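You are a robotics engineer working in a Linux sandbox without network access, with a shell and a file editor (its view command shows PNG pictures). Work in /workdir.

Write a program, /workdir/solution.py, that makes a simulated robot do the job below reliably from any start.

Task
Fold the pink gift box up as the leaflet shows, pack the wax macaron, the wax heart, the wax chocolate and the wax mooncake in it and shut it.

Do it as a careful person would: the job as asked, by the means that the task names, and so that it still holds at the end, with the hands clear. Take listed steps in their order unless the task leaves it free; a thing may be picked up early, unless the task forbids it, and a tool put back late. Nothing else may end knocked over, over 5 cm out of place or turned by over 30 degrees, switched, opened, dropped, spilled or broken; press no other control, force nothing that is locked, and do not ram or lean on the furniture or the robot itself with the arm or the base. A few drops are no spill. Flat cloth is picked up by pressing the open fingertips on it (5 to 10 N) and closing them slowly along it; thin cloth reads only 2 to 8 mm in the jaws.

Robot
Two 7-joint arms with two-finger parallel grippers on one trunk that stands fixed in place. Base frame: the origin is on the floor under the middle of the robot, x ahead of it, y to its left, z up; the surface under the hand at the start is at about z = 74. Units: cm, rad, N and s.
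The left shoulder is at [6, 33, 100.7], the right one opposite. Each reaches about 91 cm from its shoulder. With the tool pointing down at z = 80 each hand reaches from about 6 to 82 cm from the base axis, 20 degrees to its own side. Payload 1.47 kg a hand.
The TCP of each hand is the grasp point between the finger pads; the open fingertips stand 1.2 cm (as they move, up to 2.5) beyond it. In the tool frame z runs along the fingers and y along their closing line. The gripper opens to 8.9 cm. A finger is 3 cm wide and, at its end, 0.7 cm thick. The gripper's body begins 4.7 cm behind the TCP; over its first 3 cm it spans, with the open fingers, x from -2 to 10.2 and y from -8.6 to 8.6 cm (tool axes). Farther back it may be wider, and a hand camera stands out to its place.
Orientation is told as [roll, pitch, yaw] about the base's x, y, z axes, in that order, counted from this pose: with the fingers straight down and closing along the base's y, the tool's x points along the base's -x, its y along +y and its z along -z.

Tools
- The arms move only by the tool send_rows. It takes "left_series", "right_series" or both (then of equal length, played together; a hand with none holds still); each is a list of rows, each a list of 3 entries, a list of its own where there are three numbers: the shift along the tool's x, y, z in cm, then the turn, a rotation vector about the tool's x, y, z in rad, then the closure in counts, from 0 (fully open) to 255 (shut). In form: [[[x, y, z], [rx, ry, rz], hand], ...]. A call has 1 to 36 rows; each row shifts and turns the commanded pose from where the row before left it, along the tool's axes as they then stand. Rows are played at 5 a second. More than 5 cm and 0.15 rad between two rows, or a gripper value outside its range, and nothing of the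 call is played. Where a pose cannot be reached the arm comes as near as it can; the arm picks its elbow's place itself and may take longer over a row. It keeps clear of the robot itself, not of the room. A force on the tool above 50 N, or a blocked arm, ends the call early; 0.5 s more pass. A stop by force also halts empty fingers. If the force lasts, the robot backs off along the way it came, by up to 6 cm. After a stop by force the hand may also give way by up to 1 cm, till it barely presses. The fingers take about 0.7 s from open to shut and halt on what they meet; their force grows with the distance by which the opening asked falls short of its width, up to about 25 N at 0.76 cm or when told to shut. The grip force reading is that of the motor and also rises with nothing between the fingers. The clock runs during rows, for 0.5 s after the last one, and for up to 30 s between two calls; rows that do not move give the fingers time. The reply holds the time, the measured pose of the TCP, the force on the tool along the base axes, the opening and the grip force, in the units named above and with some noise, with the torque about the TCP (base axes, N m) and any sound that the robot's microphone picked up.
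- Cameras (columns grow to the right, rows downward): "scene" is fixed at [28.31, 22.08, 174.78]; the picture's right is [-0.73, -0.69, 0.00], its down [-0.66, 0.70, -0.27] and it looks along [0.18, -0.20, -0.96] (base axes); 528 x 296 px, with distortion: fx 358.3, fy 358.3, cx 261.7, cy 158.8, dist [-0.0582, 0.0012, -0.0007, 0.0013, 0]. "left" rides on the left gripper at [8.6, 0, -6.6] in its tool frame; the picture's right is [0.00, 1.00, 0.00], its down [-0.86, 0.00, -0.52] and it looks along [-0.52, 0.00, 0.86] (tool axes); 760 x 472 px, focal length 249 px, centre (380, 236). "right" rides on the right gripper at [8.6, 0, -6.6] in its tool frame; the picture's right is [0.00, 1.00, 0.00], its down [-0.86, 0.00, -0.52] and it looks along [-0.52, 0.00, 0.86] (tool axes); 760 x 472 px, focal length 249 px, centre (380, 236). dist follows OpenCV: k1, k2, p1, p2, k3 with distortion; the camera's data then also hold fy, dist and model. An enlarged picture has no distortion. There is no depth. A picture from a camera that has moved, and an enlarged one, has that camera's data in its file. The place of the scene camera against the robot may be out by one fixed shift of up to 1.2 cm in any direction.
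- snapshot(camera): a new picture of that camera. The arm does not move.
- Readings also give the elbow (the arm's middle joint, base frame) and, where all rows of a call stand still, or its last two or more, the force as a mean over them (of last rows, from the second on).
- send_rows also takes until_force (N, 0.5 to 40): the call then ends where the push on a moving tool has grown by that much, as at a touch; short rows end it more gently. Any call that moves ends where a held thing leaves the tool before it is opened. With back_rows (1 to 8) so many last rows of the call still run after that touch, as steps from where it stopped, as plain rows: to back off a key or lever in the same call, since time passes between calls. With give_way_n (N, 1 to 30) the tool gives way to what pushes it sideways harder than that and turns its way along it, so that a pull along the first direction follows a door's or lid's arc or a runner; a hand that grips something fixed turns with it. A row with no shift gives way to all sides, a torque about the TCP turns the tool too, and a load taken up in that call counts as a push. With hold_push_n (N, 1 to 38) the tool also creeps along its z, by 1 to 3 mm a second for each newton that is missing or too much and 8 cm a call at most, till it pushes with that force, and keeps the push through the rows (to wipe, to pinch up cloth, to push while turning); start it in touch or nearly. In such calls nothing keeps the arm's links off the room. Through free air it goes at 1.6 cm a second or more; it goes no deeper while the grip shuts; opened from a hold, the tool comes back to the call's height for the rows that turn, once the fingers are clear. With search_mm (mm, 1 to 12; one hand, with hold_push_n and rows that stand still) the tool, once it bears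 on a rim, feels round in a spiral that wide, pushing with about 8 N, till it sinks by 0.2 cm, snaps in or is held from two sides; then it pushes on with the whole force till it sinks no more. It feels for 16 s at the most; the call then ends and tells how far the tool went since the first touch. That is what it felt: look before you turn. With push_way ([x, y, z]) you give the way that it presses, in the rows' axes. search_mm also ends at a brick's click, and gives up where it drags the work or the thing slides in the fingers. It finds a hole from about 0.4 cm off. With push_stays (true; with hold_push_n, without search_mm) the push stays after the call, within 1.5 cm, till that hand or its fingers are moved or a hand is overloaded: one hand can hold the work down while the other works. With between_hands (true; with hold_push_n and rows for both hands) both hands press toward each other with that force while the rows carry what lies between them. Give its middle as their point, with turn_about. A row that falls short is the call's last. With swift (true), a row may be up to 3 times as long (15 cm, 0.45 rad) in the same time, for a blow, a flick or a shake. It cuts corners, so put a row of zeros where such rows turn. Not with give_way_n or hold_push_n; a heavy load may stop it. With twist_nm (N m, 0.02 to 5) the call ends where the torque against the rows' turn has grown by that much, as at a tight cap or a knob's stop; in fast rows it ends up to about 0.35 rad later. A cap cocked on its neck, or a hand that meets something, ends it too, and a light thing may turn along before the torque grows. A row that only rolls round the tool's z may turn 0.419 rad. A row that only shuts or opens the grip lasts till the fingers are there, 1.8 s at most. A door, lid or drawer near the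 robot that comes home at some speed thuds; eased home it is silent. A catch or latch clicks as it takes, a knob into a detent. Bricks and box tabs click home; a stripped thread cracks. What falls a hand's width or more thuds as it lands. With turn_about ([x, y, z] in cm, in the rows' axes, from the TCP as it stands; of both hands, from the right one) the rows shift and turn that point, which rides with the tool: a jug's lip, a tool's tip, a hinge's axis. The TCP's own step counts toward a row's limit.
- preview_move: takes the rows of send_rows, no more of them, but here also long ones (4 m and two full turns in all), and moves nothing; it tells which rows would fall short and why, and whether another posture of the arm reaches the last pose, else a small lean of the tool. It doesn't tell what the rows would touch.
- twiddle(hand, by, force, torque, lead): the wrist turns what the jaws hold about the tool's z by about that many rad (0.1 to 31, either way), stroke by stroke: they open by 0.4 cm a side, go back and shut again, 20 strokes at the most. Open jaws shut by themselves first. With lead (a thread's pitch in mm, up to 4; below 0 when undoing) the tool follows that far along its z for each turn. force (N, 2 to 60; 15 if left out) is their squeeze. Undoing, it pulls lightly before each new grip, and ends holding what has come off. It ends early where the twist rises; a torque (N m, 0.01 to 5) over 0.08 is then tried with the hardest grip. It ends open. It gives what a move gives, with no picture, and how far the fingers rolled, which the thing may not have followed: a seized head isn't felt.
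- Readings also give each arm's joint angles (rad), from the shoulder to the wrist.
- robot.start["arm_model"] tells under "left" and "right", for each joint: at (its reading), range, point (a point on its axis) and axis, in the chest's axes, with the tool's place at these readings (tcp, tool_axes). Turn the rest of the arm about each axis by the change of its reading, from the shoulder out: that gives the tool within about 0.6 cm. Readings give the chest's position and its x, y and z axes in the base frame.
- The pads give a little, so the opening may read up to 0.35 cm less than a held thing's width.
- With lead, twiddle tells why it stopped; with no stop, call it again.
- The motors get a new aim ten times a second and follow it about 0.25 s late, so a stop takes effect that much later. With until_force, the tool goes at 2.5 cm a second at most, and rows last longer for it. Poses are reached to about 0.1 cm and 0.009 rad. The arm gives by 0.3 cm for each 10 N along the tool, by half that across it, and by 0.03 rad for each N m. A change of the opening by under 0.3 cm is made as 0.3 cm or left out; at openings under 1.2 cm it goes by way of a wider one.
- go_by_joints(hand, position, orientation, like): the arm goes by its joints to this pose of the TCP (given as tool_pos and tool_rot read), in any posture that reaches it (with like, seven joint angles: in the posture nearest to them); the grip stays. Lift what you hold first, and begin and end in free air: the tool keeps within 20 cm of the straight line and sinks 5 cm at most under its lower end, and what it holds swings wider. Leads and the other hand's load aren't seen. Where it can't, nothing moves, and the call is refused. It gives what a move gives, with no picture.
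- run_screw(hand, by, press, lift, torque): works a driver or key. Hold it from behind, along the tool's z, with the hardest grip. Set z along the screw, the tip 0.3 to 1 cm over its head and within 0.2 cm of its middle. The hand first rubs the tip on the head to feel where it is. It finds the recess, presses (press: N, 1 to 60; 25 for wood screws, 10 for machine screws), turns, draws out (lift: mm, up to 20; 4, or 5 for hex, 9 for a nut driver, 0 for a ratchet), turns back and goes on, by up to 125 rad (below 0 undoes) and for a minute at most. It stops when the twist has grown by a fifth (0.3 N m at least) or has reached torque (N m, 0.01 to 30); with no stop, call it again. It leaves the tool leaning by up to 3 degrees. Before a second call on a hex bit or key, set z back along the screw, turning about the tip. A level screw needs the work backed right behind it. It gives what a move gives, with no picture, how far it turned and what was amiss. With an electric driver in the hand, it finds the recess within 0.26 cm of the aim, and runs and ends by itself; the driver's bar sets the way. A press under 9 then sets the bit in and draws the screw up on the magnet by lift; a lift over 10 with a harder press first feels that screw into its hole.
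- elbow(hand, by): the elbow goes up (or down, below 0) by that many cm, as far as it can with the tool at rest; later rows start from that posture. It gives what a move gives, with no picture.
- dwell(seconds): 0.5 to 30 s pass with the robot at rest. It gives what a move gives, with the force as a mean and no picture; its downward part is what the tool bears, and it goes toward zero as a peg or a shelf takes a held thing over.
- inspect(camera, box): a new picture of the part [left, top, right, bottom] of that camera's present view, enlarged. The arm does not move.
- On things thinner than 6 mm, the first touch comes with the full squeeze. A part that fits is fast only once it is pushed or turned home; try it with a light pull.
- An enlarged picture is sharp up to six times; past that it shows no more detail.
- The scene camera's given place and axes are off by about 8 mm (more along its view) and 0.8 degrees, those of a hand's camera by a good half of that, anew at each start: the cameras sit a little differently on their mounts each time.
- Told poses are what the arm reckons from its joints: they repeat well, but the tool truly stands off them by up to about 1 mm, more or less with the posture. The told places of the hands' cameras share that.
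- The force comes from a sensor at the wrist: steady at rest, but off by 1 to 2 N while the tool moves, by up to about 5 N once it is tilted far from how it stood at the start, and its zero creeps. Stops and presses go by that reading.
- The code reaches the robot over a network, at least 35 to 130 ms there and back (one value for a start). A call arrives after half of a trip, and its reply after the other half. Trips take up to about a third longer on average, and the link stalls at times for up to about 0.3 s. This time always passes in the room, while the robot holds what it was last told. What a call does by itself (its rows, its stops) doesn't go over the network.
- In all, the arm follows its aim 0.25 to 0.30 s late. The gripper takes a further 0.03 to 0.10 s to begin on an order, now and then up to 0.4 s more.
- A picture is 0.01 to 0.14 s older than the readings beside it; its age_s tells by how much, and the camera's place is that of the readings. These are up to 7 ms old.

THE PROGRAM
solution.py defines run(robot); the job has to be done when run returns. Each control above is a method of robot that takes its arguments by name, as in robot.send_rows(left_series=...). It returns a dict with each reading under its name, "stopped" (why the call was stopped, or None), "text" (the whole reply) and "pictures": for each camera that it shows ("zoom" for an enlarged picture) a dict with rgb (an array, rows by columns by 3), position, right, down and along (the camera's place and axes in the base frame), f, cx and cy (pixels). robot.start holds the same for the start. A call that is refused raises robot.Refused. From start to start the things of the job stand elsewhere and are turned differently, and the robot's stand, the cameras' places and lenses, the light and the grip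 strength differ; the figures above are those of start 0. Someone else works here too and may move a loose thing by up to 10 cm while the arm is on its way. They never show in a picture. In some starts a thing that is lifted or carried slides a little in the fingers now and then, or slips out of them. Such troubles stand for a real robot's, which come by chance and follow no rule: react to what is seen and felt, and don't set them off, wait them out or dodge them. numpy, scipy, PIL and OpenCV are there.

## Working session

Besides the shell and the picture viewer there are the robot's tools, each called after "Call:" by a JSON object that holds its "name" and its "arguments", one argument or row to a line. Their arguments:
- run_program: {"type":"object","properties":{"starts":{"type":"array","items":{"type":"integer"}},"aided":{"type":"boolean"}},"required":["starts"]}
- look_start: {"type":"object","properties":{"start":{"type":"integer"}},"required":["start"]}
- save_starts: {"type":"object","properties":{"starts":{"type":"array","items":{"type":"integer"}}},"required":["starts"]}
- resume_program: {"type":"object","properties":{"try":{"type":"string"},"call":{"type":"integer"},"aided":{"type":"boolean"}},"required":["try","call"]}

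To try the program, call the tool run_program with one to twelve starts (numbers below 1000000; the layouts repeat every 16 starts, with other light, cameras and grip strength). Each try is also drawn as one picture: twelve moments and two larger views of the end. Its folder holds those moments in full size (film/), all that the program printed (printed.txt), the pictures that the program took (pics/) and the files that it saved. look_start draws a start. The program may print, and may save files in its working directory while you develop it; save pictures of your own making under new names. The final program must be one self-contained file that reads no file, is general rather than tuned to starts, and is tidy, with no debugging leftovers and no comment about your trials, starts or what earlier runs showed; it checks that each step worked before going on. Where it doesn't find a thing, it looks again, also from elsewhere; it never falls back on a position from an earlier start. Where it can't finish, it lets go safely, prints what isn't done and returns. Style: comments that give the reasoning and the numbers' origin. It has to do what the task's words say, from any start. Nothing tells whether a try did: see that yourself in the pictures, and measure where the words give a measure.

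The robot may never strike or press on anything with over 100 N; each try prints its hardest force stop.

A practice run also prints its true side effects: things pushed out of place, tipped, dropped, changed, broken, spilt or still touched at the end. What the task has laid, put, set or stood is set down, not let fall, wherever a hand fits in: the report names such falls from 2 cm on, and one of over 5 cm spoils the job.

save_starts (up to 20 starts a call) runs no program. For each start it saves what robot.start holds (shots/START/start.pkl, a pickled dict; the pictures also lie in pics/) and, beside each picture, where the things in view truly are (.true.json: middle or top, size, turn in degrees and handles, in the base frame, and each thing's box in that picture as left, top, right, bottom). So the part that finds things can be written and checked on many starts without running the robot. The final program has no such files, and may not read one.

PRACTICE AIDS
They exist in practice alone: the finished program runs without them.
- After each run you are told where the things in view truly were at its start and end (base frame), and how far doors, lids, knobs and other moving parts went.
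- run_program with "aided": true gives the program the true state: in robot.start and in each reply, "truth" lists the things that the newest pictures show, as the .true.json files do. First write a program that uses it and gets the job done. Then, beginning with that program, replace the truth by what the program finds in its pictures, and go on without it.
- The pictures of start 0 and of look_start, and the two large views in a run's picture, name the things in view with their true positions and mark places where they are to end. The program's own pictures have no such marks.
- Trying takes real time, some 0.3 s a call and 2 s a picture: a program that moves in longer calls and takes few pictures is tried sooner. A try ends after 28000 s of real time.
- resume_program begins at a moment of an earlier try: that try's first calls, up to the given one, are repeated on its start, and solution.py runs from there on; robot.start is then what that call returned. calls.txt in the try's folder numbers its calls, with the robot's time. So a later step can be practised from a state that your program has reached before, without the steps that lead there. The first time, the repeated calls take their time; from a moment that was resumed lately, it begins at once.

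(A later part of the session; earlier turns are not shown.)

Call:
{"name": "run_program", "arguments": {
  "starts": [73,74,75,76,77,78,79,80,81,82,83,84],
  "aided": true
}}

```text
start 73: the program ran to its end; ended at 997 s after 573 calls; force stops 0; side effects: none; picture: runs/101_start73/film.png
truly, at the start (base frame, cm): pink gift box middle [46.4, 0.0, 74.1], turned -164.0 degrees; wax macaron middle [45.6, 20.5, 75.0], turned 79.0 degrees; pink gift box inside top [46.5, -0.2, 74.3], turned -164.0 degrees; wax heart middle [54.6, 22.4, 74.9], turned 20.0 degrees; wax chocolate middle [70.8, -28.1, 74.8], turned 135.0 degrees; wax mooncake middle [51.2, -42.5, 74.9], turned -19.0 degrees; core pin middle [42.0, 30.5, 77.3], turned -90.0 degrees; pink gift box inner wall middle [43.1, 12.0, 74.1], turned to 0.0 degrees (shut 90.0, open 0.0); pink gift box wall top middle [43.7, 9.8, 74.1], turned to -0.0 degrees (shut 90.0, open 0.0); core pin middle [42.0, 34.5, 77.3], turned -90.0 degrees; pink gift box front wall middle [44.3, 7.6, 74.1], turned to -0.0 degrees (shut 90.0, open 0.0); pink gift box left front ear middle [53.5, 10.3, 74.1], turned to -0.0 degrees (shut 90.0, open 0.0); pink gift box right front ear middle [35.0, 5.1, 74.1], turned to -0.0 degrees (shut 90.0, open 0.0); core pin middle [42.0, 38.5, 77.3], turned -90.0 degrees; brass thumb nut middle [52.0, 32.5, 74.8], turned -90.0 degrees; pin block middle [42.0, 36.5, 75.0], turned -90.0 degrees
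truly, at the end (base frame, cm): pink gift box middle [49.9, 1.3, 74.1], turned -180.0 degrees; pink gift box inside top [49.9, 1.2, 74.3], turned -180.0 degrees; core pin middle [42.0, 30.5, 77.3], turned -90.0 degrees; core pin middle [42.0, 34.5, 77.3], turned -90.0 degrees; core pin middle [42.0, 38.5, 77.3], turned -90.0 degrees; core pin middle [42.0, 42.5, 77.3], turned -90.0 degrees; pin block middle [42.0, 36.5, 75.0], turned -90.0 degrees; brass thumb nut middle [52.0, 32.5, 74.8], turned -90.0 degrees; brass thumb nut middle [52.0, 40.0, 74.8], turned -90.0 degrees; pink gift box wall top middle [49.9, 6.9, 78.0], turned to 93.5 degrees (shut 90.0, open 0.0); pink gift box front wall middle [49.9, 7.3, 76.1], turned to 89.3 degrees (shut 90.0, open 0.0); pink gift box inner wall middle [49.9, 6.6, 76.1], turned to 87.2 degrees (shut 90.0, open 0.0); pink gift box lid flap middle [49.9, 6.2, 76.5], turned to 83.9 degrees (shut 90.0, open 0.0); pink gift box back wall middle [50.0, -4.7, 76.1], turned to 86.8 degrees (shut 90.0, open 0.0); pink gift box right side middle [42.3, 1.3, 76.1], turned to 89.5 degrees (shut 90.0, open 0.0); pink gift box lid middle [49.9, 0.6, 78.0], turned to 93.6 degrees (shut 90.0, open 0.0)
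truly, parts that move: pink gift box inner wall turns from 90 (shut) to 0 (open) degrees: 0 at the start, 0 to 107.9 on the way, 87.2 at the end; pink gift box wall top turns from 90 (shut) to 0 (open) degrees: -0 at the start, -0.2 to 98.5 on the way, 93.5 at the end; pink gift box front wall turns from 90 (shut) to 0 (open) degrees: -0 at the start, -0 to 90.9 on the way, 89.3 at the end; pink gift box left front ear turns from 90 (shut) to 0 (open) degrees: -0 at the start, -19.9 to 151.9 on the way, 89.5 at the end; pink gift box right front ear turns from 90 (shut) to 0 (open) degrees: -0 at the start, -27.9 to 155.4 on the way, 89.5 at the end; pink gift box right lid wing turns from 90 (shut) to 0 (open) degrees: 0 at the start, 0 to 161.4 on the way, 95.8 at the end; pink gift box lid turns from 90 (shut) to 0 (open) degrees: -0 at the start, -3.2 to 93.6 on the way, 93.6 at the end; pink gift box lid flap turns from 90 (shut) to 0 (open) degrees: 0 at the start, -7.8 to 103.9 on the way, 83.9 at the end
573 end calls 573 clock 996.6 real 896

start 74: the program ran to its end; ended at 1086 s after 625 calls; force stops 0; side effects: none; picture: runs/101_start74/film.png
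truly, at the start (base frame, cm): pink gift box middle [55.3, 0.3, 74.1], turned -147.0 degrees; wax macaron middle [55.9, 21.9, 75.0], turned 170.0 degrees; pink gift box inside top [55.4, 0.1, 74.3], turned -147.0 degrees; wax heart middle [46.3, 19.3, 74.9], turned 171.0 degrees; wax chocolate middle [47.9, -17.9, 74.8], turned 169.0 degrees; wax mooncake middle [54.8, -31.8, 74.9], turned -98.0 degrees; core pin middle [47.0, 30.5, 77.3], turned -90.0 degrees; core pin middle [47.0, 34.5, 77.3], turned -90.0 degrees; core pin middle [47.0, 38.5, 77.3], turned -90.0 degrees; pink gift box right back ear middle [51.5, -11.5, 74.1], turned to 0.0 degrees (shut 90.0, open 0.0); pin block middle [47.0, 36.5, 75.0], turned -90.0 degrees; pink gift box inner wall middle [48.6, 10.7, 74.1], turned to 0.0 degrees (shut 90.0, open 0.0); pink gift box right lid wing middle [56.5, -17.4, 74.1], turned to 0.0 degrees (shut 90.0, open 0.0); brass thumb nut middle [57.0, 32.5, 74.8], turned -90.0 degrees; core pin middle [47.0, 42.5, 77.3], turned -90.0 degrees; pink gift box wall top middle [49.8, 8.8, 74.1], turned to -0.0 degrees (shut 90.0, open 0.0)
truly, at the end (base frame, cm): pink gift box middle [51.8, 1.7, 74.1], turned -179.0 degrees; pink gift box inside top [51.8, 1.5, 74.3], turned -179.0 degrees; core pin middle [47.0, 30.5, 77.3], turned -90.0 degrees; core pin middle [47.0, 34.5, 77.3], turned -90.0 degrees; core pin middle [47.0, 38.5, 77.3], turned -90.0 degrees; core pin middle [47.0, 42.5, 77.3], turned -90.0 degrees; pin block middle [47.0, 36.5, 75.0], turned -90.0 degrees; brass thumb nut middle [57.0, 32.5, 74.8], turned -90.0 degrees; brass thumb nut middle [57.0, 40.0, 74.8], turned -90.0 degrees; pink gift box wall top middle [51.7, 7.3, 78.0],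 turned to 93.2 degrees (shut 90.0, open 0.0); pink gift box front wall middle [51.7, 7.6, 76.1], turned to 89.3 degrees (shut 90.0, open 0.0); pink gift box inner wall middle [51.7, 7.0, 76.1], turned to 87.5 degrees (shut 90.0, open 0.0); pink gift box lid flap middle [51.7, 6.5, 76.1], turned to 82.2 degrees (shut 90.0, open 0.0); pink gift box left front ear middle [56.9, 7.4, 76.1], turned to 89.5 degrees (shut 90.0, open 0.0); pink gift box back wall middle [51.9, -4.3, 76.1], turned to 86.9 degrees (shut 90.0, open 0.0); pink gift box right side middle [44.2, 1.6, 76.1], turned to 91.4 degrees (shut 90.0, open 0.0)
truly, parts that move: pink gift box right back ear turns from 90 (shut) to 0 (open) degrees: 0 at the start, -56.1 to 155.2 on the way, 89.4 at the end; pink gift box inner wall turns from 90 (shut) to 0 (open) degrees: 0 at the start, 0 to 108.4 on the way, 87.5 at the end; pink gift box right lid wing turns from 90 (shut) to 0 (open) degrees: 0 at the start, 0 to 164.3 on the way, 97.6 at the end; pink gift box wall top turns from 90 (shut) to 0 (open) degrees: -0 at the start, -0.2 to 98.8 on the way, 93.2 at the end; pink gift box front wall turns from 90 (shut) to 0 (open) degrees: -0 at the start, -0.1 to 90.9 on the way, 89.3 at the end; pink gift box left front ear turns from 90 (shut) to 0 (open) degrees: -0 at the start, -14.3 to 151.5 on the way, 89.5 at the end; pink gift box right front ear turns from 90 (shut) to 0 (open) degrees: -0 at the start, -56.2 to 154 on the way, 89.5 at the end; pink gift box right side turns from 90 (shut) to 0 (open) degrees: 0 at the start, 0 to 153.5 on the way, 91.4 at the end
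625 end calls 625 clock 1086.2 real 986

start 75: the program ran to its end; ended at 949 s after 538 calls; force stops 0; side effects: none; picture: runs/101_start75/film.png
truly, at the start (base frame, cm): pink gift box middle [47.4, 8.8, 74.1], turned 176.0 degrees; wax macaron middle [38.9, 27.9, 75.0], turned 155.0 degrees; pink gift box inside top [47.4, 8.6, 74.3], turned 176.0 degrees; wax heart middle [59.6, 26.6, 74.9], turned 157.0 degrees; wax chocolate middle [47.3, -26.3, 74.8], turned 99.0 degrees; wax mooncake middle [56.7, -31.0, 74.9], turned -98.0 degrees; pink gift box right front ear middle [38.4, 17.4, 74.1], turned to -0.0 degrees (shut 90.0, open 0.0); pink gift box front wall middle [48.0, 16.6, 74.1], turned to -0.0 degrees (shut 90.0, open 0.0); pink gift box wall top middle [48.2, 18.9, 74.1], turned to -0.0 degrees (shut 90.0, open 0.0); pink gift box inner wall middle [48.3, 21.1, 74.1], turned to 0.0 degrees (shut 90.0, open 0.0); pink gift box right side middle [37.8, 9.4, 74.1], turned to 0.0 degrees (shut 90.0, open 0.0); pink gift box lid flap middle [45.9, -13.3, 74.1], turned to 0.0 degrees (shut 90.0, open 0.0); pink gift box left lid wing middle [54.9, -7.3, 74.1], turned to 0.0 degrees (shut 90.0, open 0.0); core pin middle [42.0, 35.5, 77.3], turned -90.0 degrees; pink gift box left front ear middle [57.6, 16.0, 74.1], turned to -0.0 degrees (shut 90.0, open 0.0); pink gift box right back ear middle [37.3, 1.7, 74.1], turned to 0.0 degrees (shut 90.0, open 0.0)
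truly, at the end (base frame, cm): pink gift box middle [47.6, 1.3, 74.1], turned -176.0 degrees; pink gift box inside top [47.6, 1.1, 74.3], turned -176.0 degrees; core pin middle [42.0, 35.5, 77.3], turned -90.0 degrees; core pin middle [42.0, 39.5, 77.3], turned -90.0 degrees; core pin middle [42.0, 43.5, 77.3], turned -90.0 degrees; pin block middle [42.0, 41.5, 75.0], turned -90.0 degrees; brass thumb nut middle [52.0, 37.5, 74.8], turned -90.0 degrees; core pin middle [42.0, 47.5, 77.3], turned -90.0 degrees; pink gift box wall top middle [47.3, 6.9, 78.0], turned to 91.3 degrees (shut 90.0, open 0.0); pink gift box front wall middle [47.2, 7.2, 76.1], turned to 89.3 degrees (shut 90.0, open 0.0); pink gift box lid flap middle [47.3, 6.1, 76.6], turned to 84.7 degrees (shut 90.0, open 0.0); pink gift box inner wall middle [47.3, 6.5, 76.1], turned to 89.4 degrees (shut 90.0, open 0.0); pink gift box left front ear middle [52.5, 7.2, 76.1], turned to 89.5 degrees (shut 90.0, open 0.0); pink gift box back wall middle [48.0, -4.7, 76.1], turned to 86.7 degrees (shut 90.0, open 0.0); pink gift box lid middle [47.7, 0.6, 78.1], turned to 92.8 degrees (shut 90.0, open 0.0); pink gift box left back ear middle [53.4, -4.0, 76.1], turned to 89.2 degrees (shut 90.0, open 0.0)
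truly, parts that move: pink gift box right front ear turns from 90 (shut) to 0 (open) degrees: -0 at the start, -25.7 to 155.8 on the way, 89.5 at the end; pink gift box front wall turns from 90 (shut) to 0 (open) degrees: -0 at the start, -0.1 to 90.8 on the way, 89.3 at the end; pink gift box wall top turns from 90 (shut) to 0 (open) degrees: -0 at the start, -0.1 to 98.6 on the way, 91.3 at the end; pink gift box inner wall turns from 90 (shut) to 0 (open) degrees: 0 at the start, 0 to 109.3 on the way, 89.4 at the end; pink gift box right side turns from 90 (shut) to 0 (open) degrees: 0 at the start, 0 to 145.1 on the way, 89.1 at the end; pink gift box lid flap turns from 90 (shut) to 0 (open) degrees: 0 at the start, -8.9 to 107 on the way, 84.7 at the end; pink gift box left lid wing turns from 90 (shut) to 0 (open) degrees: 0 at the start, -0.5 to 162.4 on the way, 96.5 at the end; pink gift box left front ear turns from 90 (shut) to 0 (open) degrees: -0 at the start, -20.8 to 150.7 on the way, 89.5 at the end
538 end calls 538 clock 948.8 real 895

start 76: the program ran to its end; ended at 933 s after 529 calls; force stops 0; side effects: none; picture: runs/101_start76/film.png
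truly, at the start (base frame, cm): pink gift box middle [50.7, 4.9, 74.1], turned 162.0 degrees; wax macaron middle [41.5, 26.8, 75.0], turned 9.0 degrees; pink gift box inside top [50.7, 4.8, 74.3], turned 162.0 degrees; wax heart middle [53.2, 25.3, 74.9], turned 79.0 degrees; wax chocolate middle [65.7, -35.4, 74.8], turned 74.0 degrees; wax mooncake middle [68.8, -28.9, 74.9], turned -93.0 degrees; pink gift box right front ear middle [44.1, 15.5, 74.1], turned to -0.0 degrees (shut 90.0, open 0.0); pink gift box right side middle [41.6, 7.9, 74.1], turned to 0.0 degrees (shut 90.0, open 0.0); pink gift box front wall middle [53.2, 12.4, 74.1], turned to -0.0 degrees (shut 90.0, open 0.0); pink gift box wall top middle [53.9, 14.6, 74.1], turned to -0.0 degrees (shut 90.0, open 0.0); pink gift box inner wall middle [54.6, 16.8, 74.1], turned to 0.0 degrees (shut 90.0, open 0.0); pink gift box lid flap middle [43.9, -16.1, 74.1], turned to 0.0 degrees (shut 90.0, open 0.0); core pin middle [47.0, 35.5, 77.3], turned -90.0 degrees; pink gift box right back ear middle [39.2, 0.5, 74.1], turned to 0.0 degrees (shut 90.0, open 0.0); pink gift box lid middle [46.0, -9.5, 74.1], turned to -0.0 degrees (shut 90.0, open 0.0); pink gift box back wall middle [48.3, -2.6, 74.1], turned to -0.0 degrees (shut 90.0, open 0.0)
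truly, at the end (base frame, cm): pink gift box middle [46.7, 0.0, 74.1], turned -176.0 degrees; pink gift box inside top [46.7, -0.2, 74.3], turned -176.0 degrees; core pin middle [47.0, 35.5, 77.3], turned -90.0 degrees; pin block middle [47.0, 41.5, 75.0], turned -90.0 degrees; brass thumb nut middle [57.0, 37.5, 74.8], turned -90.0 degrees; pink gift box wall top middle [46.3, 5.5, 78.0], turned to 92.5 degrees (shut 90.0, open 0.0); pink gift box back wall middle [47.1, -6.1, 76.1], turned to 86.8 degrees (shut 90.0, open 0.0); pink gift box front wall middle [46.3, 5.9, 76.1], turned to 89.3 degrees (shut 90.0, open 0.0); pink gift box inner wall middle [46.3, 5.2, 76.1], turned to 88.1 degrees (shut 90.0, open 0.0); pink gift box lid flap middle [46.4, 4.8, 76.5], turned to 83.9 degrees (shut 90.0, open 0.0); pink gift box left front ear middle [51.6, 5.9, 76.1], turned to 89.5 degrees (shut 90.0, open 0.0); pink gift box left back ear middle [52.5, -5.3, 76.1], turned to 89.2 degrees (shut 90.0, open 0.0); pink gift box lid middle [46.7, -0.8, 78.0], turned to 93.6 degrees (shut 90.0, open 0.0); pink gift box right side middle [39.0, -0.6, 76.1], turned to 89.4 degrees (shut 90.0, open 0.0); pink gift box left lid wing middle [53.8, -0.1, 76.6], turned to 96.1 degrees (shut 90.0, open 0.0); pink gift box left side middle [54.4, 0.5, 76.1], turned to 89.4 degrees (shut 90.0, open 0.0)
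truly, parts that move: pink gift box right front ear turns from 90 (shut) to 0 (open) degrees: -0 at the start, -27.9 to 154.1 on the way, 89.5 at the end; pink gift box right side turns from 90 (shut) to 0 (open) degrees: 0 at the start, 0 to 146.3 on the way, 89.4 at the end; pink gift box front wall turns from 90 (shut) to 0 (open) degrees: -0 at the start, -0 to 90.9 on the way, 89.3 at the end; pink gift box wall top turns from 90 (shut) to 0 (open) degrees: -0 at the start, -0.3 to 98.5 on the way, 92.5 at the end; pink gift box inner wall turns from 90 (shut) to 0 (open) degrees: 0 at the start, 0 to 108.2 on the way, 88.1 at the end; pink gift box lid flap turns from 90 (shut) to 0 (open) degrees: 0 at the start, -3.5 to 103 on the way, 83.9 at the end; pink gift box right back ear turns from 90 (shut) to 0 (open) degrees: 0 at the start, -27.9 to 150.9 on the way, 89.2 at the end; pink gift box lid turns from 90 (shut) to 0 (open) degrees: -0 at the start, -2.6 to 93.6 on the way, 93.6 at the end
529 end calls 529 clock 933.4 real 875

start 77: the program ran to its end; ended at 965 s after 571 calls; force stops 0; side effects: none; picture: runs/101_start77/film.png
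truly, at the start (base frame, cm): pink gift box middle [47.9, 1.2, 74.1], turned -166.0 degrees; wax macaron middle [37.7, 25.3, 75.0], turned 164.0 degrees; pink gift box inside top [47.9, 1.1, 74.3], turned -166.0 degrees; wax heart middle [53.5, 25.8, 74.9], turned 42.0 degrees; wax chocolate middle [50.7, -27.1, 74.8], turned -28.0 degrees; wax mooncake middle [64.5, -29.8, 74.9], turned -53.0 degrees; pink gift box inner wall middle [44.9, 13.3, 74.1], turned to 0.0 degrees (shut 90.0, open 0.0); pink gift box wall top middle [45.5, 11.1, 74.1], turned to -0.0 degrees (shut 90.0, open 0.0); pink gift box front wall middle [46.0, 8.9, 74.1], turned to -0.0 degrees (shut 90.0, open 0.0); pink gift box right lid wing middle [43.2, -15.9, 74.1], turned to 0.0 degrees (shut 90.0, open 0.0); pink gift box right front ear middle [36.7, 6.7, 74.1], turned to -0.0 degrees (shut 90.0, open 0.0); pink gift box left front ear middle [55.3, 11.3, 74.1], turned to -0.0 degrees (shut 90.0, open 0.0); pink gift box lid flap middle [53.2, -20.3, 74.1], turned to 0.0 degrees (shut 90.0, open 0.0); pink gift box right back ear middle [40.5, -8.6, 74.1], turned to 0.0 degrees (shut 90.0, open 0.0); core pin middle [42.0, 35.5, 77.3], turned -90.0 degrees; pink gift box lid middle [51.5, -13.6, 74.1], turned to -0.0 degrees (shut 90.0, open 0.0)
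truly, at the end (base frame, cm): pink gift box middle [47.8, 0.5, 74.1], turned -177.0 degrees; pink gift box inside top [47.8, 0.3, 74.3], turned -177.0 degrees; core pin middle [42.0, 35.5, 77.3], turned -90.0 degrees; core pin middle [42.0, 39.5, 77.3], turned -90.0 degrees; core pin middle [42.0, 43.5, 77.3], turned -90.0 degrees; pin block middle [42.0, 41.5, 75.0], turned -90.0 degrees; brass thumb nut middle [52.0, 37.5, 74.8], turned -90.0 degrees; core pin middle [42.0, 47.5, 77.3], turned -90.0 degrees; pink gift box wall top middle [47.5, 6.1, 78.0], turned to 93.8 degrees (shut 90.0, open 0.0); pink gift box front wall middle [47.5, 6.4, 76.1], turned to 89.3 degrees (shut 90.0, open 0.0); pink gift box inner wall middle [47.5, 5.8, 76.1], turned to 86.8 degrees (shut 90.0, open 0.0); pink gift box lid flap middle [47.5, 5.3, 76.2], turned to 82.8 degrees (shut 90.0, open 0.0); pink gift box back wall middle [48.1, -5.5, 76.1], turned to 86.9 degrees (shut 90.0, open 0.0); pink gift box left front ear middle [52.7, 6.3, 76.1], turned to 89.5 degrees (shut 90.0, open 0.0); pink gift box left back ear middle [53.5, -4.8, 76.1], turned to 89.3 degrees (shut 90.0, open 0.0); pink gift box lid middle [47.8, -0.2, 77.9], turned to 94.6 degrees (shut 90.0, open 0.0)
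truly, parts that move: pink gift box inner wall turns from 90 (shut) to 0 (open) degrees: 0 at the start, 0 to 109.4 on the way, 86.8 at the end; pink gift box wall top turns from 90 (shut) to 0 (open) degrees: -0 at the start, -0.2 to 98.5 on the way, 93.8 at the end; pink gift box front wall turns from 90 (shut) to 0 (open) degrees: -0 at the start, -0 to 90.7 on the way, 89.3 at the end; pink gift box right lid wing turns from 90 (shut) to 0 (open) degrees: 0 at the start, 0 to 164.7 on the way, 97.9 at the end; pink gift box right front ear turns from 90 (shut) to 0 (open) degrees: -0 at the start, -47.5 to 155.4 on the way, 89.5 at the end; pink gift box left front ear turns from 90 (shut) to 0 (open) degrees: -0 at the start, -25.2 to 152.1 on the way, 89.5 at the end; pink gift box lid flap turns from 90 (shut) to 0 (open) degrees: 0 at the start, -5.9 to 106.8 on the way, 82.8 at the end; pink gift box right back ear turns from 90 (shut) to 0 (open) degrees: 0 at the start, -47.5 to 154 on the way, 89.3 at the end
571 end calls 571 clock 964.6 real 917

start 78: the program ran to its end; ended at 1016 s after 599 calls; force stops 0; side effects: none; picture: runs/101_start78/film.png
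truly, at the start (base frame, cm): pink gift box middle [63.1, 4.4, 74.1], turned 160.0 degrees; wax macaron middle [71.9, 28.5, 75.0], turned -45.0 degrees; pink gift box inside top [63.1, 4.3, 74.3], turned 160.0 degrees; wax heart middle [57.0, 25.4, 74.9], turned -31.0 degrees; wax chocolate middle [53.9, -22.6, 74.8], turned -170.0 degrees; wax mooncake middle [56.1, -28.9, 74.9], turned -151.0 degrees; pink gift box lid flap middle [55.6, -16.4, 74.1], turned to 0.0 degrees (shut 90.0, open 0.0); pink gift box right lid wing middle [49.8, -7.2, 74.1], turned to 0.0 degrees (shut 90.0, open 0.0); pink gift box lid middle [58.0, -9.9, 74.1], turned to -0.0 degrees (shut 90.0, open 0.0); pink gift box left lid wing middle [66.0, -13.0, 74.1], turned to 0.0 degrees (shut 90.0, open 0.0); pink gift box back wall middle [60.4, -3.0, 74.1], turned to -0.0 degrees (shut 90.0, open 0.0); pink gift box right back ear middle [51.5, 0.4, 74.1], turned to 0.0 degrees (shut 90.0, open 0.0); core pin middle [52.0, 35.5, 77.3], turned -90.0 degrees; pink gift box right front ear middle [56.8, 15.2, 74.1], turned to -0.0 degrees (shut 90.0, open 0.0); pink gift box left back ear middle [69.5, -6.2, 74.1], turned to 0.0 degrees (shut 90.0, open 0.0); pink gift box right side middle [54.1, 7.7, 74.1], turned to 0.0 degrees (shut 90.0, open 0.0)
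truly, at the end (base frame, cm): pink gift box middle [51.0, 0.7, 74.1], turned -179.0 degrees; pink gift box inside top [51.0, 0.6, 74.3], turned -179.0 degrees; core pin middle [52.0, 35.5, 77.3], turned -90.0 degrees; core pin middle [52.0, 39.5, 77.3], turned -90.0 degrees; core pin middle [52.0, 43.5, 77.3], turned -90.0 degrees; pin block middle [52.0, 41.5, 75.0], turned -90.0 degrees; core pin middle [52.0, 47.5, 77.3], turned -90.0 degrees; brass thumb nut middle [62.0, 37.5, 74.8], turned -90.0 degrees; pink gift box wall top middle [50.9, 6.3, 78.1], turned to 90.5 degrees (shut 90.0, open 0.0); pink gift box front wall middle [50.9, 6.7, 76.1], turned to 89.3 degrees (shut 90.0, open 0.0); pink gift box lid flap middle [50.9, 5.6, 76.6], turned to 84.7 degrees (shut 90.0, open 0.0); pink gift box inner wall middle [50.9, 6.0, 76.1], turned to 90.2 degrees (shut 90.0, open 0.0); brass thumb nut middle [62.0, 45.0, 74.8], turned -90.0 degrees; pink gift box back wall middle [51.2, -5.3, 76.1], turned to 86.7 degrees (shut 90.0, open 0.0); pink gift box left front ear middle [56.2, 6.4, 76.1], turned to 89.5 degrees (shut 90.0, open 0.0); pink gift box left back ear middle [56.6, -4.8, 76.1], turned to 89.2 degrees (shut 90.0, open 0.0)
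truly, parts that move: pink gift box lid flap turns from 90 (shut) to 0 (open) degrees: 0 at the start, -0.8 to 111.4 on the way, 84.7 at the end; pink gift box right lid wing turns from 90 (shut) to 0 (open) degrees: 0 at the start, -0.2 to 163.5 on the way, 97.8 at the end; pink gift box lid turns from 90 (shut) to 0 (open) degrees: -0 at the start, -1.2 to 93 on the way, 92.8 at the end; pink gift box left lid wing turns from 90 (shut) to 0 (open) degrees: 0 at the start, 0 to 160.4 on the way, 91.8 at the end; pink gift box back wall turns from 90 (shut) to 0 (open) degrees: -0 at the start, -0 to 90.7 on the way, 86.7 at the end; pink gift box right back ear turns from 90 (shut) to 0 (open) degrees: 0 at the start, -19.9 to 153 on the way, 89.2 at the end; pink gift box right front ear turns from 90 (shut) to 0 (open) degrees: -0 at the start, -19.9 to 152.5 on the way, 89.5 at the end; pink gift box left back ear turns from 90 (shut) to 0 (open) degrees: 0 at the start, -23 to 150 on the way, 89.2 at the end
599 end calls 599 clock 1015.9 real 965

start 79: the program ran to its end; ended at 940 s after 534 calls; force stops 0; side effects: none; picture: runs/101_start79/film.png
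truly, at the start (base frame, cm): pink gift box middle [50.9, 0.7, 74.1], turned -172.0 degrees; wax macaron middle [67.8, 24.8, 75.0], turned -24.0 degrees; pink gift box inside top [50.9, 0.6, 74.3], turned -172.0 degrees; wax heart middle [53.1, 23.1, 74.9], turned -122.0 degrees; wax chocolate middle [56.0, -31.1, 74.8], turned -4.0 degrees; wax mooncake middle [66.3, -30.9, 74.9], turned 6.0 degrees; core pin middle [47.0, 30.5, 77.3], turned -90.0 degrees; core pin middle [47.0, 34.5, 77.3], turned -90.0 degrees; pink gift box inner wall middle [49.2, 13.0, 74.1], turned to 0.0 degrees (shut 90.0, open 0.0); pink gift box wall top middle [49.5, 10.8, 74.1], turned to -0.0 degrees (shut 90.0, open 0.0); pink gift box front wall middle [49.8, 8.5, 74.1], turned to -0.0 degrees (shut 90.0, open 0.0); core pin middle [47.0, 38.5, 77.3], turned -90.0 degrees; brass thumb nut middle [57.0, 32.5, 74.8], turned -90.0 degrees; pink gift box left front ear middle [59.3, 10.0, 74.1], turned to -0.0 degrees (shut 90.0, open 0.0); pin block middle [47.0, 36.5, 75.0], turned -90.0 degrees; pink gift box right front ear middle [40.3, 7.3, 74.1], turned to -0.0 degrees (shut 90.0, open 0.0)
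truly, at the end (base frame, cm): pink gift box middle [46.6, 0.9, 74.1], turned -176.0 degrees; pink gift box inside top [46.6, 0.7, 74.3], turned -176.0 degrees; core pin middle [47.0, 30.5, 77.3], turned -90.0 degrees; core pin middle [47.0, 34.5, 77.3], turned -90.0 degrees; core pin middle [47.0, 38.5, 77.3], turned -90.0 degrees; pin block middle [47.0, 36.5, 75.0], turned -90.0 degrees; brass thumb nut middle [57.0, 32.5, 74.8], turned -90.0 degrees; brass thumb nut middle [57.0, 40.0, 74.8], turned -90.0 degrees; pink gift box wall top middle [46.2, 6.5, 78.0], turned to 92.6 degrees (shut 90.0, open 0.0); pink gift box front wall middle [46.2, 6.8, 76.1], turned to 89.3 degrees (shut 90.0, open 0.0); pink gift box inner wall middle [46.2, 6.2, 76.1], turned to 88.0 degrees (shut 90.0, open 0.0); pink gift box lid flap middle [46.3, 5.7, 76.3], turned to 83.3 degrees (shut 90.0, open 0.0); pink gift box left front ear middle [51.4, 6.8, 76.1], turned to 89.5 degrees (shut 90.0, open 0.0); pink gift box back wall middle [47.0, -5.1, 76.1], turned to 86.9 degrees (shut 90.0, open 0.0); pink gift box left back ear middle [52.4, -4.3, 76.1], turned to 89.2 degrees (shut 90.0, open 0.0); pink gift box lid middle [46.6, 0.2, 77.9], turned to 94.2 degrees (shut 90.0, open 0.0)
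truly, parts that move: pink gift box inner wall turns from 90 (shut) to 0 (open) degrees: 0 at the start, -0.2 to 107 on the way, 88 at the end; pink gift box wall top turns from 90 (shut) to 0 (open) degrees: -0 at the start, -0.3 to 98.4 on the way, 92.6 at the end; pink gift box front wall turns from 90 (shut) to 0 (open) degrees: -0 at the start, -0.1 to 90.7 on the way, 89.3 at the end; pink gift box left front ear turns from 90 (shut) to 0 (open) degrees: -0 at the start, -23 to 152.4 on the way, 89.5 at the end; pink gift box right front ear turns from 90 (shut) to 0 (open) degrees: -0 at the start, -38.4 to 154.3 on the way, 89.5 at the end; pink gift box right lid wing turns from 90 (shut) to 0 (open) degrees: 0 at the start, -0.5 to 164.7 on the way, 98.5 at the end; pink gift box lid flap turns from 90 (shut) to 0 (open) degrees: 0 at the start, -3 to 107.1 on the way, 83.3 at the end; pink gift box lid turns from 90 (shut) to 0 (open) degrees: -0 at the start, -2.6 to 94.3 on the way, 94.2 at the end
534 end calls 534 clock 939.8 real 876

start 80: the program ran to its end; ended at 986 s after 557 calls; force stops 0; side effects: none; picture: runs/101_start80/film.png
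truly, at the start (base frame, cm): pink gift box middle [49.5, -2.1, 74.1], turned -167.0 degrees; wax macaron middle [52.2, 24.7, 75.0], turned -151.0 degrees; pink gift box inside top [49.5, -2.2, 74.3], turned -167.0 degrees; wax heart middle [64.6, 36.2, 74.9], turned 125.0 degrees; wax chocolate middle [62.0, -28.6, 74.8], turned 67.0 degrees; wax mooncake middle [43.3, -27.6, 74.9], turned -128.0 degrees; core pin middle [47.0, 35.5, 77.3], turned -90.0 degrees; core pin middle [47.0, 39.5, 77.3], turned -90.0 degrees; pink gift box right back ear middle [42.0, -11.9, 74.1], turned to 0.0 degrees (shut 90.0, open 0.0); pink gift box right lid wing middle [44.7, -19.1, 74.1], turned to 0.0 degrees (shut 90.0, open 0.0); core pin middle [47.0, 43.5, 77.3], turned -90.0 degrees; pink gift box inner wall middle [46.6, 10.0, 74.1], turned to 0.0 degrees (shut 90.0, open 0.0); brass thumb nut middle [57.0, 37.5, 74.8], turned -90.0 degrees; pink gift box back wall middle [51.3, -9.7, 74.1], turned to -0.0 degrees (shut 90.0, open 0.0); pink gift box lid middle [53.0, -16.9, 74.1], turned to -0.0 degrees (shut 90.0, open 0.0); pin block middle [47.0, 41.5, 75.0], turned -90.0 degrees
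truly, at the end (base frame, cm): pink gift box middle [46.7, 1.1, 74.1], turned -177.0 degrees; pink gift box inside top [46.7, 0.9, 74.3], turned -177.0 degrees; core pin middle [47.0, 35.5, 77.3], turned -90.0 degrees; pin block middle [47.0, 41.5, 75.0], turned -90.0 degrees; brass thumb nut middle [57.0, 37.5, 74.8], turned -90.0 degrees; pink gift box wall top middle [46.4, 6.7, 78.0], turned to 93.4 degrees (shut 90.0, open 0.0); pink gift box front wall middle [46.4, 7.0, 76.1], turned to 89.3 degrees (shut 90.0, open 0.0); pink gift box inner wall middle [46.4, 6.4, 76.1], turned to 87.2 degrees (shut 90.0, open 0.0); pink gift box lid flap middle [46.4, 5.9, 76.4], turned to 83.8 degrees (shut 90.0, open 0.0); pink gift box left front ear middle [51.7, 6.9, 76.1], turned to 89.5 degrees (shut 90.0, open 0.0); pink gift box back wall middle [47.0, -4.9, 76.1], turned to 86.8 degrees (shut 90.0, open 0.0); pink gift box left back ear middle [52.4, -4.3, 76.1], turned to 89.2 degrees (shut 90.0, open 0.0); pink gift box lid middle [46.7, 0.4, 78.0], turned to 93.6 degrees (shut 90.0, open 0.0); pink gift box right side middle [39.0, 0.7, 76.1], turned to 89.5 degrees (shut 90.0, open 0.0); pink gift box left lid wing middle [53.7, 0.9, 76.6], turned to 99.1 degrees (shut 90.0, open 0.0); pink gift box left side middle [54.3, 1.4, 76.1], turned to 89.5 degrees (shut 90.0, open 0.0)
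truly, parts that move: pink gift box right back ear turns from 90 (shut) to 0 (open) degrees: 0 at the start, -28.1 to 153.3 on the way, 89.2 at the end; pink gift box right lid wing turns from 90 (shut) to 0 (open) degrees: 0 at the start, 0 to 163.1 on the way, 97 at the end; pink gift box inner wall turns from 90 (shut) to 0 (open) degrees: 0 at the start, 0 to 109.4 on the way, 87.2 at the end; pink gift box back wall turns from 90 (shut) to 0 (open) degrees: -0 at the start, -0 to 90.6 on the way, 86.8 at the end; pink gift box lid turns from 90 (shut) to 0 (open) degrees: -0 at the start, -2.2 to 93.7 on the way, 93.6 at the end; pink gift box wall top turns from 90 (shut) to 0 (open) degrees: -0 at the start, -0.3 to 98.5 on the way, 93.4 at the end; pink gift box front wall turns from 90 (shut) to 0 (open) degrees: -0 at the start, -0 to 90.7 on the way, 89.3 at the end; pink gift box left front ear turns from 90 (shut) to 0 (open) degrees: -0 at the start, -22 to 153.4 on the way, 89.5 at the end
557 end calls 557 clock 985.9 real 924

start 81: the program ran to its end; ended at 951 s after 548 calls; force stops 0; side effects: none; picture: runs/101_start81/film.png
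truly, at the start (base frame, cm): pink gift box middle [43.9, -6.8, 74.1], turned 168.0 degrees; wax macaron middle [34.3, 20.4, 75.0], turned -105.0 degrees; pink gift box inside top [43.8, -6.9, 74.3], turned 168.0 degrees; wax heart middle [46.1, 23.7, 74.9], turned 133.0 degrees; wax chocolate middle [40.8, -44.0, 74.8], turned 107.0 degrees; wax mooncake middle [67.7, -29.0, 74.9], turned -156.0 degrees; pink gift box inner wall middle [46.5, 5.4, 74.1], turned to 0.0 degrees (shut 90.0, open 0.0); pink gift box wall top middle [46.1, 3.2, 74.1], turned to -0.0 degrees (shut 90.0, open 0.0); pink gift box front wall middle [45.6, 0.9, 74.1], turned to -0.0 degrees (shut 90.0, open 0.0); pink gift box right front ear middle [36.2, 3.1, 74.1], turned to -0.0 degrees (shut 90.0, open 0.0); core pin middle [37.0, 30.5, 77.3], turned -90.0 degrees; pink gift box left front ear middle [55.0, -1.0, 74.1], turned to -0.0 degrees (shut 90.0, open 0.0); pink gift box lid flap middle [39.1, -28.4, 74.1], turned to 0.0 degrees (shut 90.0, open 0.0); pink gift box right side middle [34.5, -4.7, 74.1], turned to 0.0 degrees (shut 90.0, open 0.0); core pin middle [37.0, 34.5, 77.3], turned -90.0 degrees; brass thumb nut middle [47.0, 32.5, 74.8], turned -90.0 degrees
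truly, at the end (base frame, cm): pink gift box middle [45.5, 0.7, 74.1], turned -179.0 degrees; pink gift box inside top [45.5, 0.5, 74.3], turned -179.0 degrees; core pin middle [37.0, 30.5, 77.3], turned -90.0 degrees; core pin middle [37.0, 34.5, 77.3], turned -90.0 degrees; core pin middle [37.0, 38.5, 77.3], turned -90.0 degrees; brass thumb nut middle [47.0, 32.5, 74.8], turned -90.0 degrees; core pin middle [37.0, 42.5, 77.3], turned -90.0 degrees; pin block middle [37.0, 36.5, 75.0], turned -90.0 degrees; brass thumb nut middle [47.0, 40.0, 74.8], turned -90.0 degrees; pink gift box wall top middle [45.4, 6.3, 78.0], turned to 91.6 degrees (shut 90.0, open 0.0); pink gift box front wall middle [45.4, 6.6, 76.1], turned to 89.3 degrees (shut 90.0, open 0.0); pink gift box inner wall middle [45.4, 5.9, 76.1], turned to 89.0 degrees (shut 90.0, open 0.0); pink gift box lid flap middle [45.4, 5.5, 76.4], turned to 83.6 degrees (shut 90.0, open 0.0); pink gift box back wall middle [45.7, -5.4, 76.1], turned to 86.8 degrees (shut 90.0, open 0.0); pink gift box left back ear middle [51.1, -4.8, 76.1], turned to 89.2 degrees (shut 90.0, open 0.0); pink gift box lid middle [45.5, -0.1, 78.0], turned to 93.8 degrees (shut 90.0, open 0.0)
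truly, parts that move: pink gift box inner wall turns from 90 (shut) to 0 (open) degrees: 0 at the start, 0 to 103.7 on the way, 89 at the end; pink gift box wall top turns from 90 (shut) to 0 (open) degrees: -0 at the start, -0.1 to 98.5 on the way, 91.6 at the end; pink gift box front wall turns from 90 (shut) to 0 (open) degrees: -0 at the start, -0 to 90.7 on the way, 89.3 at the end; pink gift box right front ear turns from 90 (shut) to 0 (open) degrees: -0 at the start, -32.8 to 153.7 on the way, 89.5 at the end; pink gift box left front ear turns from 90 (shut) to 0 (open) degrees: -0 at the start, -23.2 to 152.3 on the way, 89.5 at the end; pink gift box lid flap turns from 90 (shut) to 0 (open) degrees: 0 at the start, -2.9 to 105 on the way, 83.6 at the end; pink gift box right side turns from 90 (shut) to 0 (open) degrees: 0 at the start, 0 to 147.4 on the way, 89.3 at the end; pink gift box left lid wing turns from 90 (shut) to 0 (open) degrees: 0 at the start, 0 to 164 on the way, 97.5 at the end
548 end calls 548 clock 951.3 real 865

start 82: the program ran to its end; ended at 1001 s after 556 calls; force stops 0; side effects: none; picture: runs/101_start82/film.png
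truly, at the start (base frame, cm): pink gift box middle [48.9, -6.1, 74.1], turned 177.0 degrees; wax macaron middle [53.3, 21.7, 75.0], turned -23.0 degrees; pink gift box inside top [48.9, -6.3, 74.3], turned 177.0 degrees; wax heart middle [69.8, 13.6, 74.9], turned -86.0 degrees; wax chocolate middle [51.3, -37.0, 74.8], turned 177.0 degrees; wax mooncake middle [69.5, -30.0, 74.9], turned -21.0 degrees; pink gift box inner wall middle [49.5, 6.3, 74.1], turned to 0.0 degrees (shut 90.0, open 0.0); pink gift box wall top middle [49.4, 4.0, 74.1], turned to -0.0 degrees (shut 90.0, open 0.0); pink gift box front wall middle [49.3, 1.8, 74.1], turned to -0.0 degrees (shut 90.0, open 0.0); pink gift box right front ear middle [39.7, 2.4, 74.1], turned to -0.0 degrees (shut 90.0, open 0.0); core pin middle [47.0, 30.5, 77.3], turned -90.0 degrees; pink gift box left front ear middle [58.8, 1.4, 74.1], turned to -0.0 degrees (shut 90.0, open 0.0); core pin middle [47.0, 34.5, 77.3], turned -90.0 degrees; pink gift box right side middle [39.3, -5.6, 74.1], turned to 0.0 degrees (shut 90.0, open 0.0); pink gift box left side middle [58.5, -6.6, 74.1], turned to 0.0 degrees (shut 90.0, open 0.0); pink gift box right lid wing middle [39.5, -21.1, 74.1], turned to 0.0 degrees (shut 90.0, open 0.0)
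truly, at the end (base frame, cm): pink gift box middle [51.0, 0.7, 74.1], turned -179.0 degrees; pink gift box inside top [51.0, 0.5, 74.3], turned -179.0 degrees; core pin middle [47.0, 30.5, 77.3], turned -90.0 degrees; core pin middle [47.0, 34.5, 77.3], turned -90.0 degrees; core pin middle [47.0, 38.5, 77.3], turned -90.0 degrees; core pin middle [47.0, 42.5, 77.3], turned -90.0 degrees; pin block middle [47.0, 36.5, 75.0], turned -90.0 degrees; brass thumb nut middle [57.0, 32.5, 74.8], turned -90.0 degrees; brass thumb nut middle [57.0, 40.0, 74.8], turned -90.0 degrees; pink gift box wall top middle [50.8, 6.3, 78.0], turned to 92.2 degrees (shut 90.0, open 0.0); pink gift box front wall middle [50.8, 6.6, 76.1], turned to 89.3 degrees (shut 90.0, open 0.0); pink gift box inner wall middle [50.9, 6.0, 76.1], turned to 88.4 degrees (shut 90.0, open 0.0); pink gift box lid flap middle [50.9, 5.5, 76.5], turned to 83.9 degrees (shut 90.0, open 0.0); pink gift box back wall middle [51.1, -5.3, 76.1], turned to 86.8 degrees (shut 90.0, open 0.0); pink gift box left front ear middle [56.1, 6.4, 76.1], turned to 89.5 degrees (shut 90.0, open 0.0); pink gift box left back ear middle [56.6, -4.8, 76.1], turned to 89.2 degrees (shut 90.0, open 0.0)
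truly, parts that move: pink gift box inner wall turns from 90 (shut) to 0 (open) degrees: 0 at the start, 0 to 107.6 on the way, 88.4 at the end; pink gift box wall top turns from 90 (shut) to 0 (open) degrees: -0 at the start, -0.3 to 98.7 on the way, 92.2 at the end; pink gift box front wall turns from 90 (shut) to 0 (open) degrees: -0 at the start, -0.2 to 90.8 on the way, 89.3 at the end; pink gift box right front ear turns from 90 (shut) to 0 (open) degrees: -0 at the start, -27.6 to 152.7 on the way, 89.5 at the end; pink gift box left front ear turns from 90 (shut) to 0 (open) degrees: -0 at the start, -19.8 to 150.5 on the way, 89.5 at the end; pink gift box right side turns from 90 (shut) to 0 (open) degrees: 0 at the start, 0 to 145.7 on the way, 89.4 at the end; pink gift box left side turns from 90 (shut) to 0 (open) degrees: 0 at the start, 0 to 142.9 on the way, 89.4 at the end; pink gift box right lid wing turns from 90 (shut) to 0 (open) degrees: 0 at the start, -0.2 to 163.5 on the way, 97.9 at the end
556 end calls 556 clock 1001.4 real 923

start 83: the program ran to its end; ended at 1160 s after 696 calls; force stops 0; side effects: none; picture: runs/101_start83/film.png
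truly, at the start (base frame, cm): pink gift box middle [65.9, -15.4, 74.1], turned 168.0 degrees; wax macaron middle [55.5, 5.7, 75.0], turned -136.0 degrees; pink gift box inside top [65.9, -15.5, 74.3], turned 168.0 degrees; wax heart middle [74.5, 8.1, 74.9], turned 71.0 degrees; wax chocolate middle [53.3, -42.9, 74.8], turned 159.0 degrees; wax mooncake middle [75.4, -29.4, 74.9], turned -165.0 degrees; core pin middle [57.0, 25.5, 77.3], turned -90.0 degrees; pink gift box right lid wing middle [54.3, -28.8, 74.1], turned to 0.0 degrees (shut 90.0, open 0.0); core pin middle [57.0, 29.5, 77.3], turned -90.0 degrees; pink gift box right front ear middle [58.2, -5.6, 74.1], turned to -0.0 degrees (shut 90.0, open 0.0); pink gift box right back ear middle [54.9, -21.1, 74.1], turned to 0.0 degrees (shut 90.0, open 0.0); core pin middle [57.0, 33.5, 77.3], turned -90.0 degrees; pink gift box inner wall middle [68.5, -3.2, 74.1], turned to 0.0 degrees (shut 90.0, open 0.0); pink gift box lid flap middle [61.4, -37.0, 74.1], turned to 0.0 degrees (shut 90.0, open 0.0); pink gift box lid middle [62.8, -30.3, 74.1], turned to -0.0 degrees (shut 90.0, open 0.0); pin block middle [57.0, 31.5, 75.0], turned -90.0 degrees
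truly, at the end (base frame, cm): pink gift box middle [57.7, 1.5, 74.1], turned -177.0 degrees; pink gift box inside top [57.7, 1.4, 74.3], turned -177.0 degrees; core pin middle [57.0, 29.5, 77.3], turned -90.0 degrees; core pin middle [57.0, 33.5, 77.3], turned -90.0 degrees; core pin middle [57.0, 25.5, 77.3], turned -90.0 degrees; core pin middle [57.0, 37.5, 77.3], turned -90.0 degrees; pin block middle [57.0, 31.5, 75.0], turned -90.0 degrees; pink gift box right front ear middle [52.2, 6.9, 76.1], turned to 89.5 degrees (shut 90.0, open 0.0); pink gift box wall top middle [57.5, 7.1, 78.1], turned to 90.5 degrees (shut 90.0, open 0.0); brass thumb nut middle [67.0, 27.5, 74.8], turned -90.0 degrees; brass thumb nut middle [67.0, 35.0, 74.8], turned -90.0 degrees; pink gift box front wall middle [57.4, 7.5, 76.1], turned to 89.3 degrees (shut 90.0, open 0.0); pink gift box inner wall middle [57.5, 6.8, 76.1], turned to 90.1 degrees (shut 90.0, open 0.0); pink gift box lid flap middle [57.5, 6.4, 76.5], turned to 84.1 degrees (shut 90.0, open 0.0); pink gift box back wall middle [58.0, -4.5, 76.1], turned to 86.7 degrees (shut 90.0, open 0.0); pink gift box right side middle [50.0, 1.2, 76.1], turned to 89.0 degrees (shut 90.0, open 0.0)
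truly, parts that move: pink gift box right lid wing turns from 90 (shut) to 0 (open) degrees: 0 at the start, 0 to 160.2 on the way, 90.6 at the end; pink gift box right front ear turns from 90 (shut) to 0 (open) degrees: -0 at the start, -27.7 to 153.7 on the way, 89.5 at the end; pink gift box right back ear turns from 90 (shut) to 0 (open) degrees: 0 at the start, -27.6 to 154.7 on the way, 89.2 at the end; pink gift box inner wall turns from 90 (shut) to 0 (open) degrees: 0 at the start, 0 to 107.3 on the way, 90.1 at the end; pink gift box lid flap turns from 90 (shut) to 0 (open) degrees: 0 at the start, -9.7 to 107.8 on the way, 84.1 at the end; pink gift box lid turns from 90 (shut) to 0 (open) degrees: -0 at the start, -2.8 to 93.5 on the way, 93.4 at the end; pink gift box right side turns from 90 (shut) to 0 (open) degrees: 0 at the start, -0.4 to 145.8 on the way, 89 at the end; pink gift box back wall turns from 90 (shut) to 0 (open) degrees: -0 at the start, -0 to 90.7 on the way, 86.7 at the end
696 end calls 696 clock 1160.2 real 1025

start 84: the program ran to its end; ended at 976 s after 587 calls; force stops 0; side effects: none; picture: runs/101_start84/film.png
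truly, at the start (base frame, cm): pink gift box middle [59.9, -5.9, 74.1], turned 150.0 degrees; wax macaron middle [58.1, 17.1, 75.0], turned -20.0 degrees; pink gift box inside top [59.9, -6.1, 74.3], turned 150.0 degrees; wax heart middle [75.4, 27.1, 74.9], turned -45.0 degrees; wax chocolate middle [66.9, -28.0, 74.8], turned 38.0 degrees; wax mooncake middle [48.8, -35.3, 74.9], turned -70.0 degrees; pink gift box lid flap middle [48.9, -25.1, 74.1], turned to 0.0 degrees (shut 90.0, open 0.0); pink gift box lid middle [52.3, -19.1, 74.1], turned to -0.0 degrees (shut 90.0, open 0.0); pink gift box right lid wing middle [44.8, -15.1, 74.1], turned to 0.0 degrees (shut 90.0, open 0.0); pink gift box left lid wing middle [59.7, -23.6, 74.1], turned to 0.0 degrees (shut 90.0, open 0.0); pink gift box back wall middle [56.0, -12.8, 74.1], turned to -0.0 degrees (shut 90.0, open 0.0); pink gift box right front ear middle [55.6, 5.8, 74.1], turned to -0.0 degrees (shut 90.0, open 0.0); core pin middle [52.0, 35.5, 77.3], turned -90.0 degrees; pink gift box right back ear middle [47.7, -7.9, 74.1], turned to 0.0 degrees (shut 90.0, open 0.0); pink gift box right side middle [51.6, -1.1, 74.1], turned to 0.0 degrees (shut 90.0, open 0.0); pink gift box left back ear middle [64.3, -17.5, 74.1], turned to 0.0 degrees (shut 90.0, open 0.0)
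truly, at the end (base frame, cm): pink gift box middle [51.8, 1.7, 74.1], turned -180.0 degrees; pink gift box inside top [51.8, 1.5, 74.3], turned -180.0 degrees; core pin middle [52.0, 35.5, 77.3], turned -90.0 degrees; core pin middle [52.0, 39.5, 77.3], turned -90.0 degrees; core pin middle [52.0, 43.5, 77.3], turned -90.0 degrees; pin block middle [52.0, 41.5, 75.0], turned -90.0 degrees; core pin middle [52.0, 47.5, 77.3], turned -90.0 degrees; brass thumb nut middle [62.0, 37.5, 74.8], turned -90.0 degrees; pink gift box wall top middle [51.8, 7.3, 78.0], turned to 91.5 degrees (shut 90.0, open 0.0); pink gift box front wall middle [51.8, 7.6, 76.1], turned to 89.3 degrees (shut 90.0, open 0.0); pink gift box inner wall middle [51.8, 6.9, 76.1], turned to 89.1 degrees (shut 90.0, open 0.0); pink gift box lid flap middle [51.8, 6.5, 76.5], turned to 84.2 degrees (shut 90.0, open 0.0); brass thumb nut middle [62.0, 45.0, 74.8], turned -90.0 degrees; pink gift box left front ear middle [57.0, 7.3, 76.1], turned to 89.5 degrees (shut 90.0, open 0.0); pink gift box back wall middle [51.9, -4.4, 76.1], turned to 86.8 degrees (shut 90.0, open 0.0); pink gift box right side middle [44.2, 1.6, 76.1], turned to 89.2 degrees (shut 90.0, open 0.0)
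truly, parts that move: pink gift box lid flap turns from 90 (shut) to 0 (open) degrees: 0 at the start, -0.7 to 104.4 on the way, 84.2 at the end; pink gift box lid turns from 90 (shut) to 0 (open) degrees: -0 at the start, -1.1 to 93.3 on the way, 93.2 at the end; pink gift box right lid wing turns from 90 (shut) to 0 (open) degrees: 0 at the start, -0.1 to 160.9 on the way, 95.6 at the end; pink gift box left lid wing turns from 90 (shut) to 0 (open) degrees: 0 at the start, 0 to 162.1 on the way, 96.5 at the end; pink gift box back wall turns from 90 (shut) to 0 (open) degrees: -0 at the start, -0 to 90.7 on the way, 86.8 at the end; pink gift box right front ear turns from 90 (shut) to 0 (open) degrees: -0 at the start, -27.5 to 152.1 on the way, 89.5 at the end; pink gift box right back ear turns from 90 (shut) to 0 (open) degrees: 0 at the start, -27.4 to 152.8 on the way, 89.2 at the end; pink gift box right side turns from 90 (shut) to 0 (open) degrees: 0 at the start, -0.4 to 145.7 on the way, 89.2 at the end
587 end calls 587 clock 976.4 real 898
```

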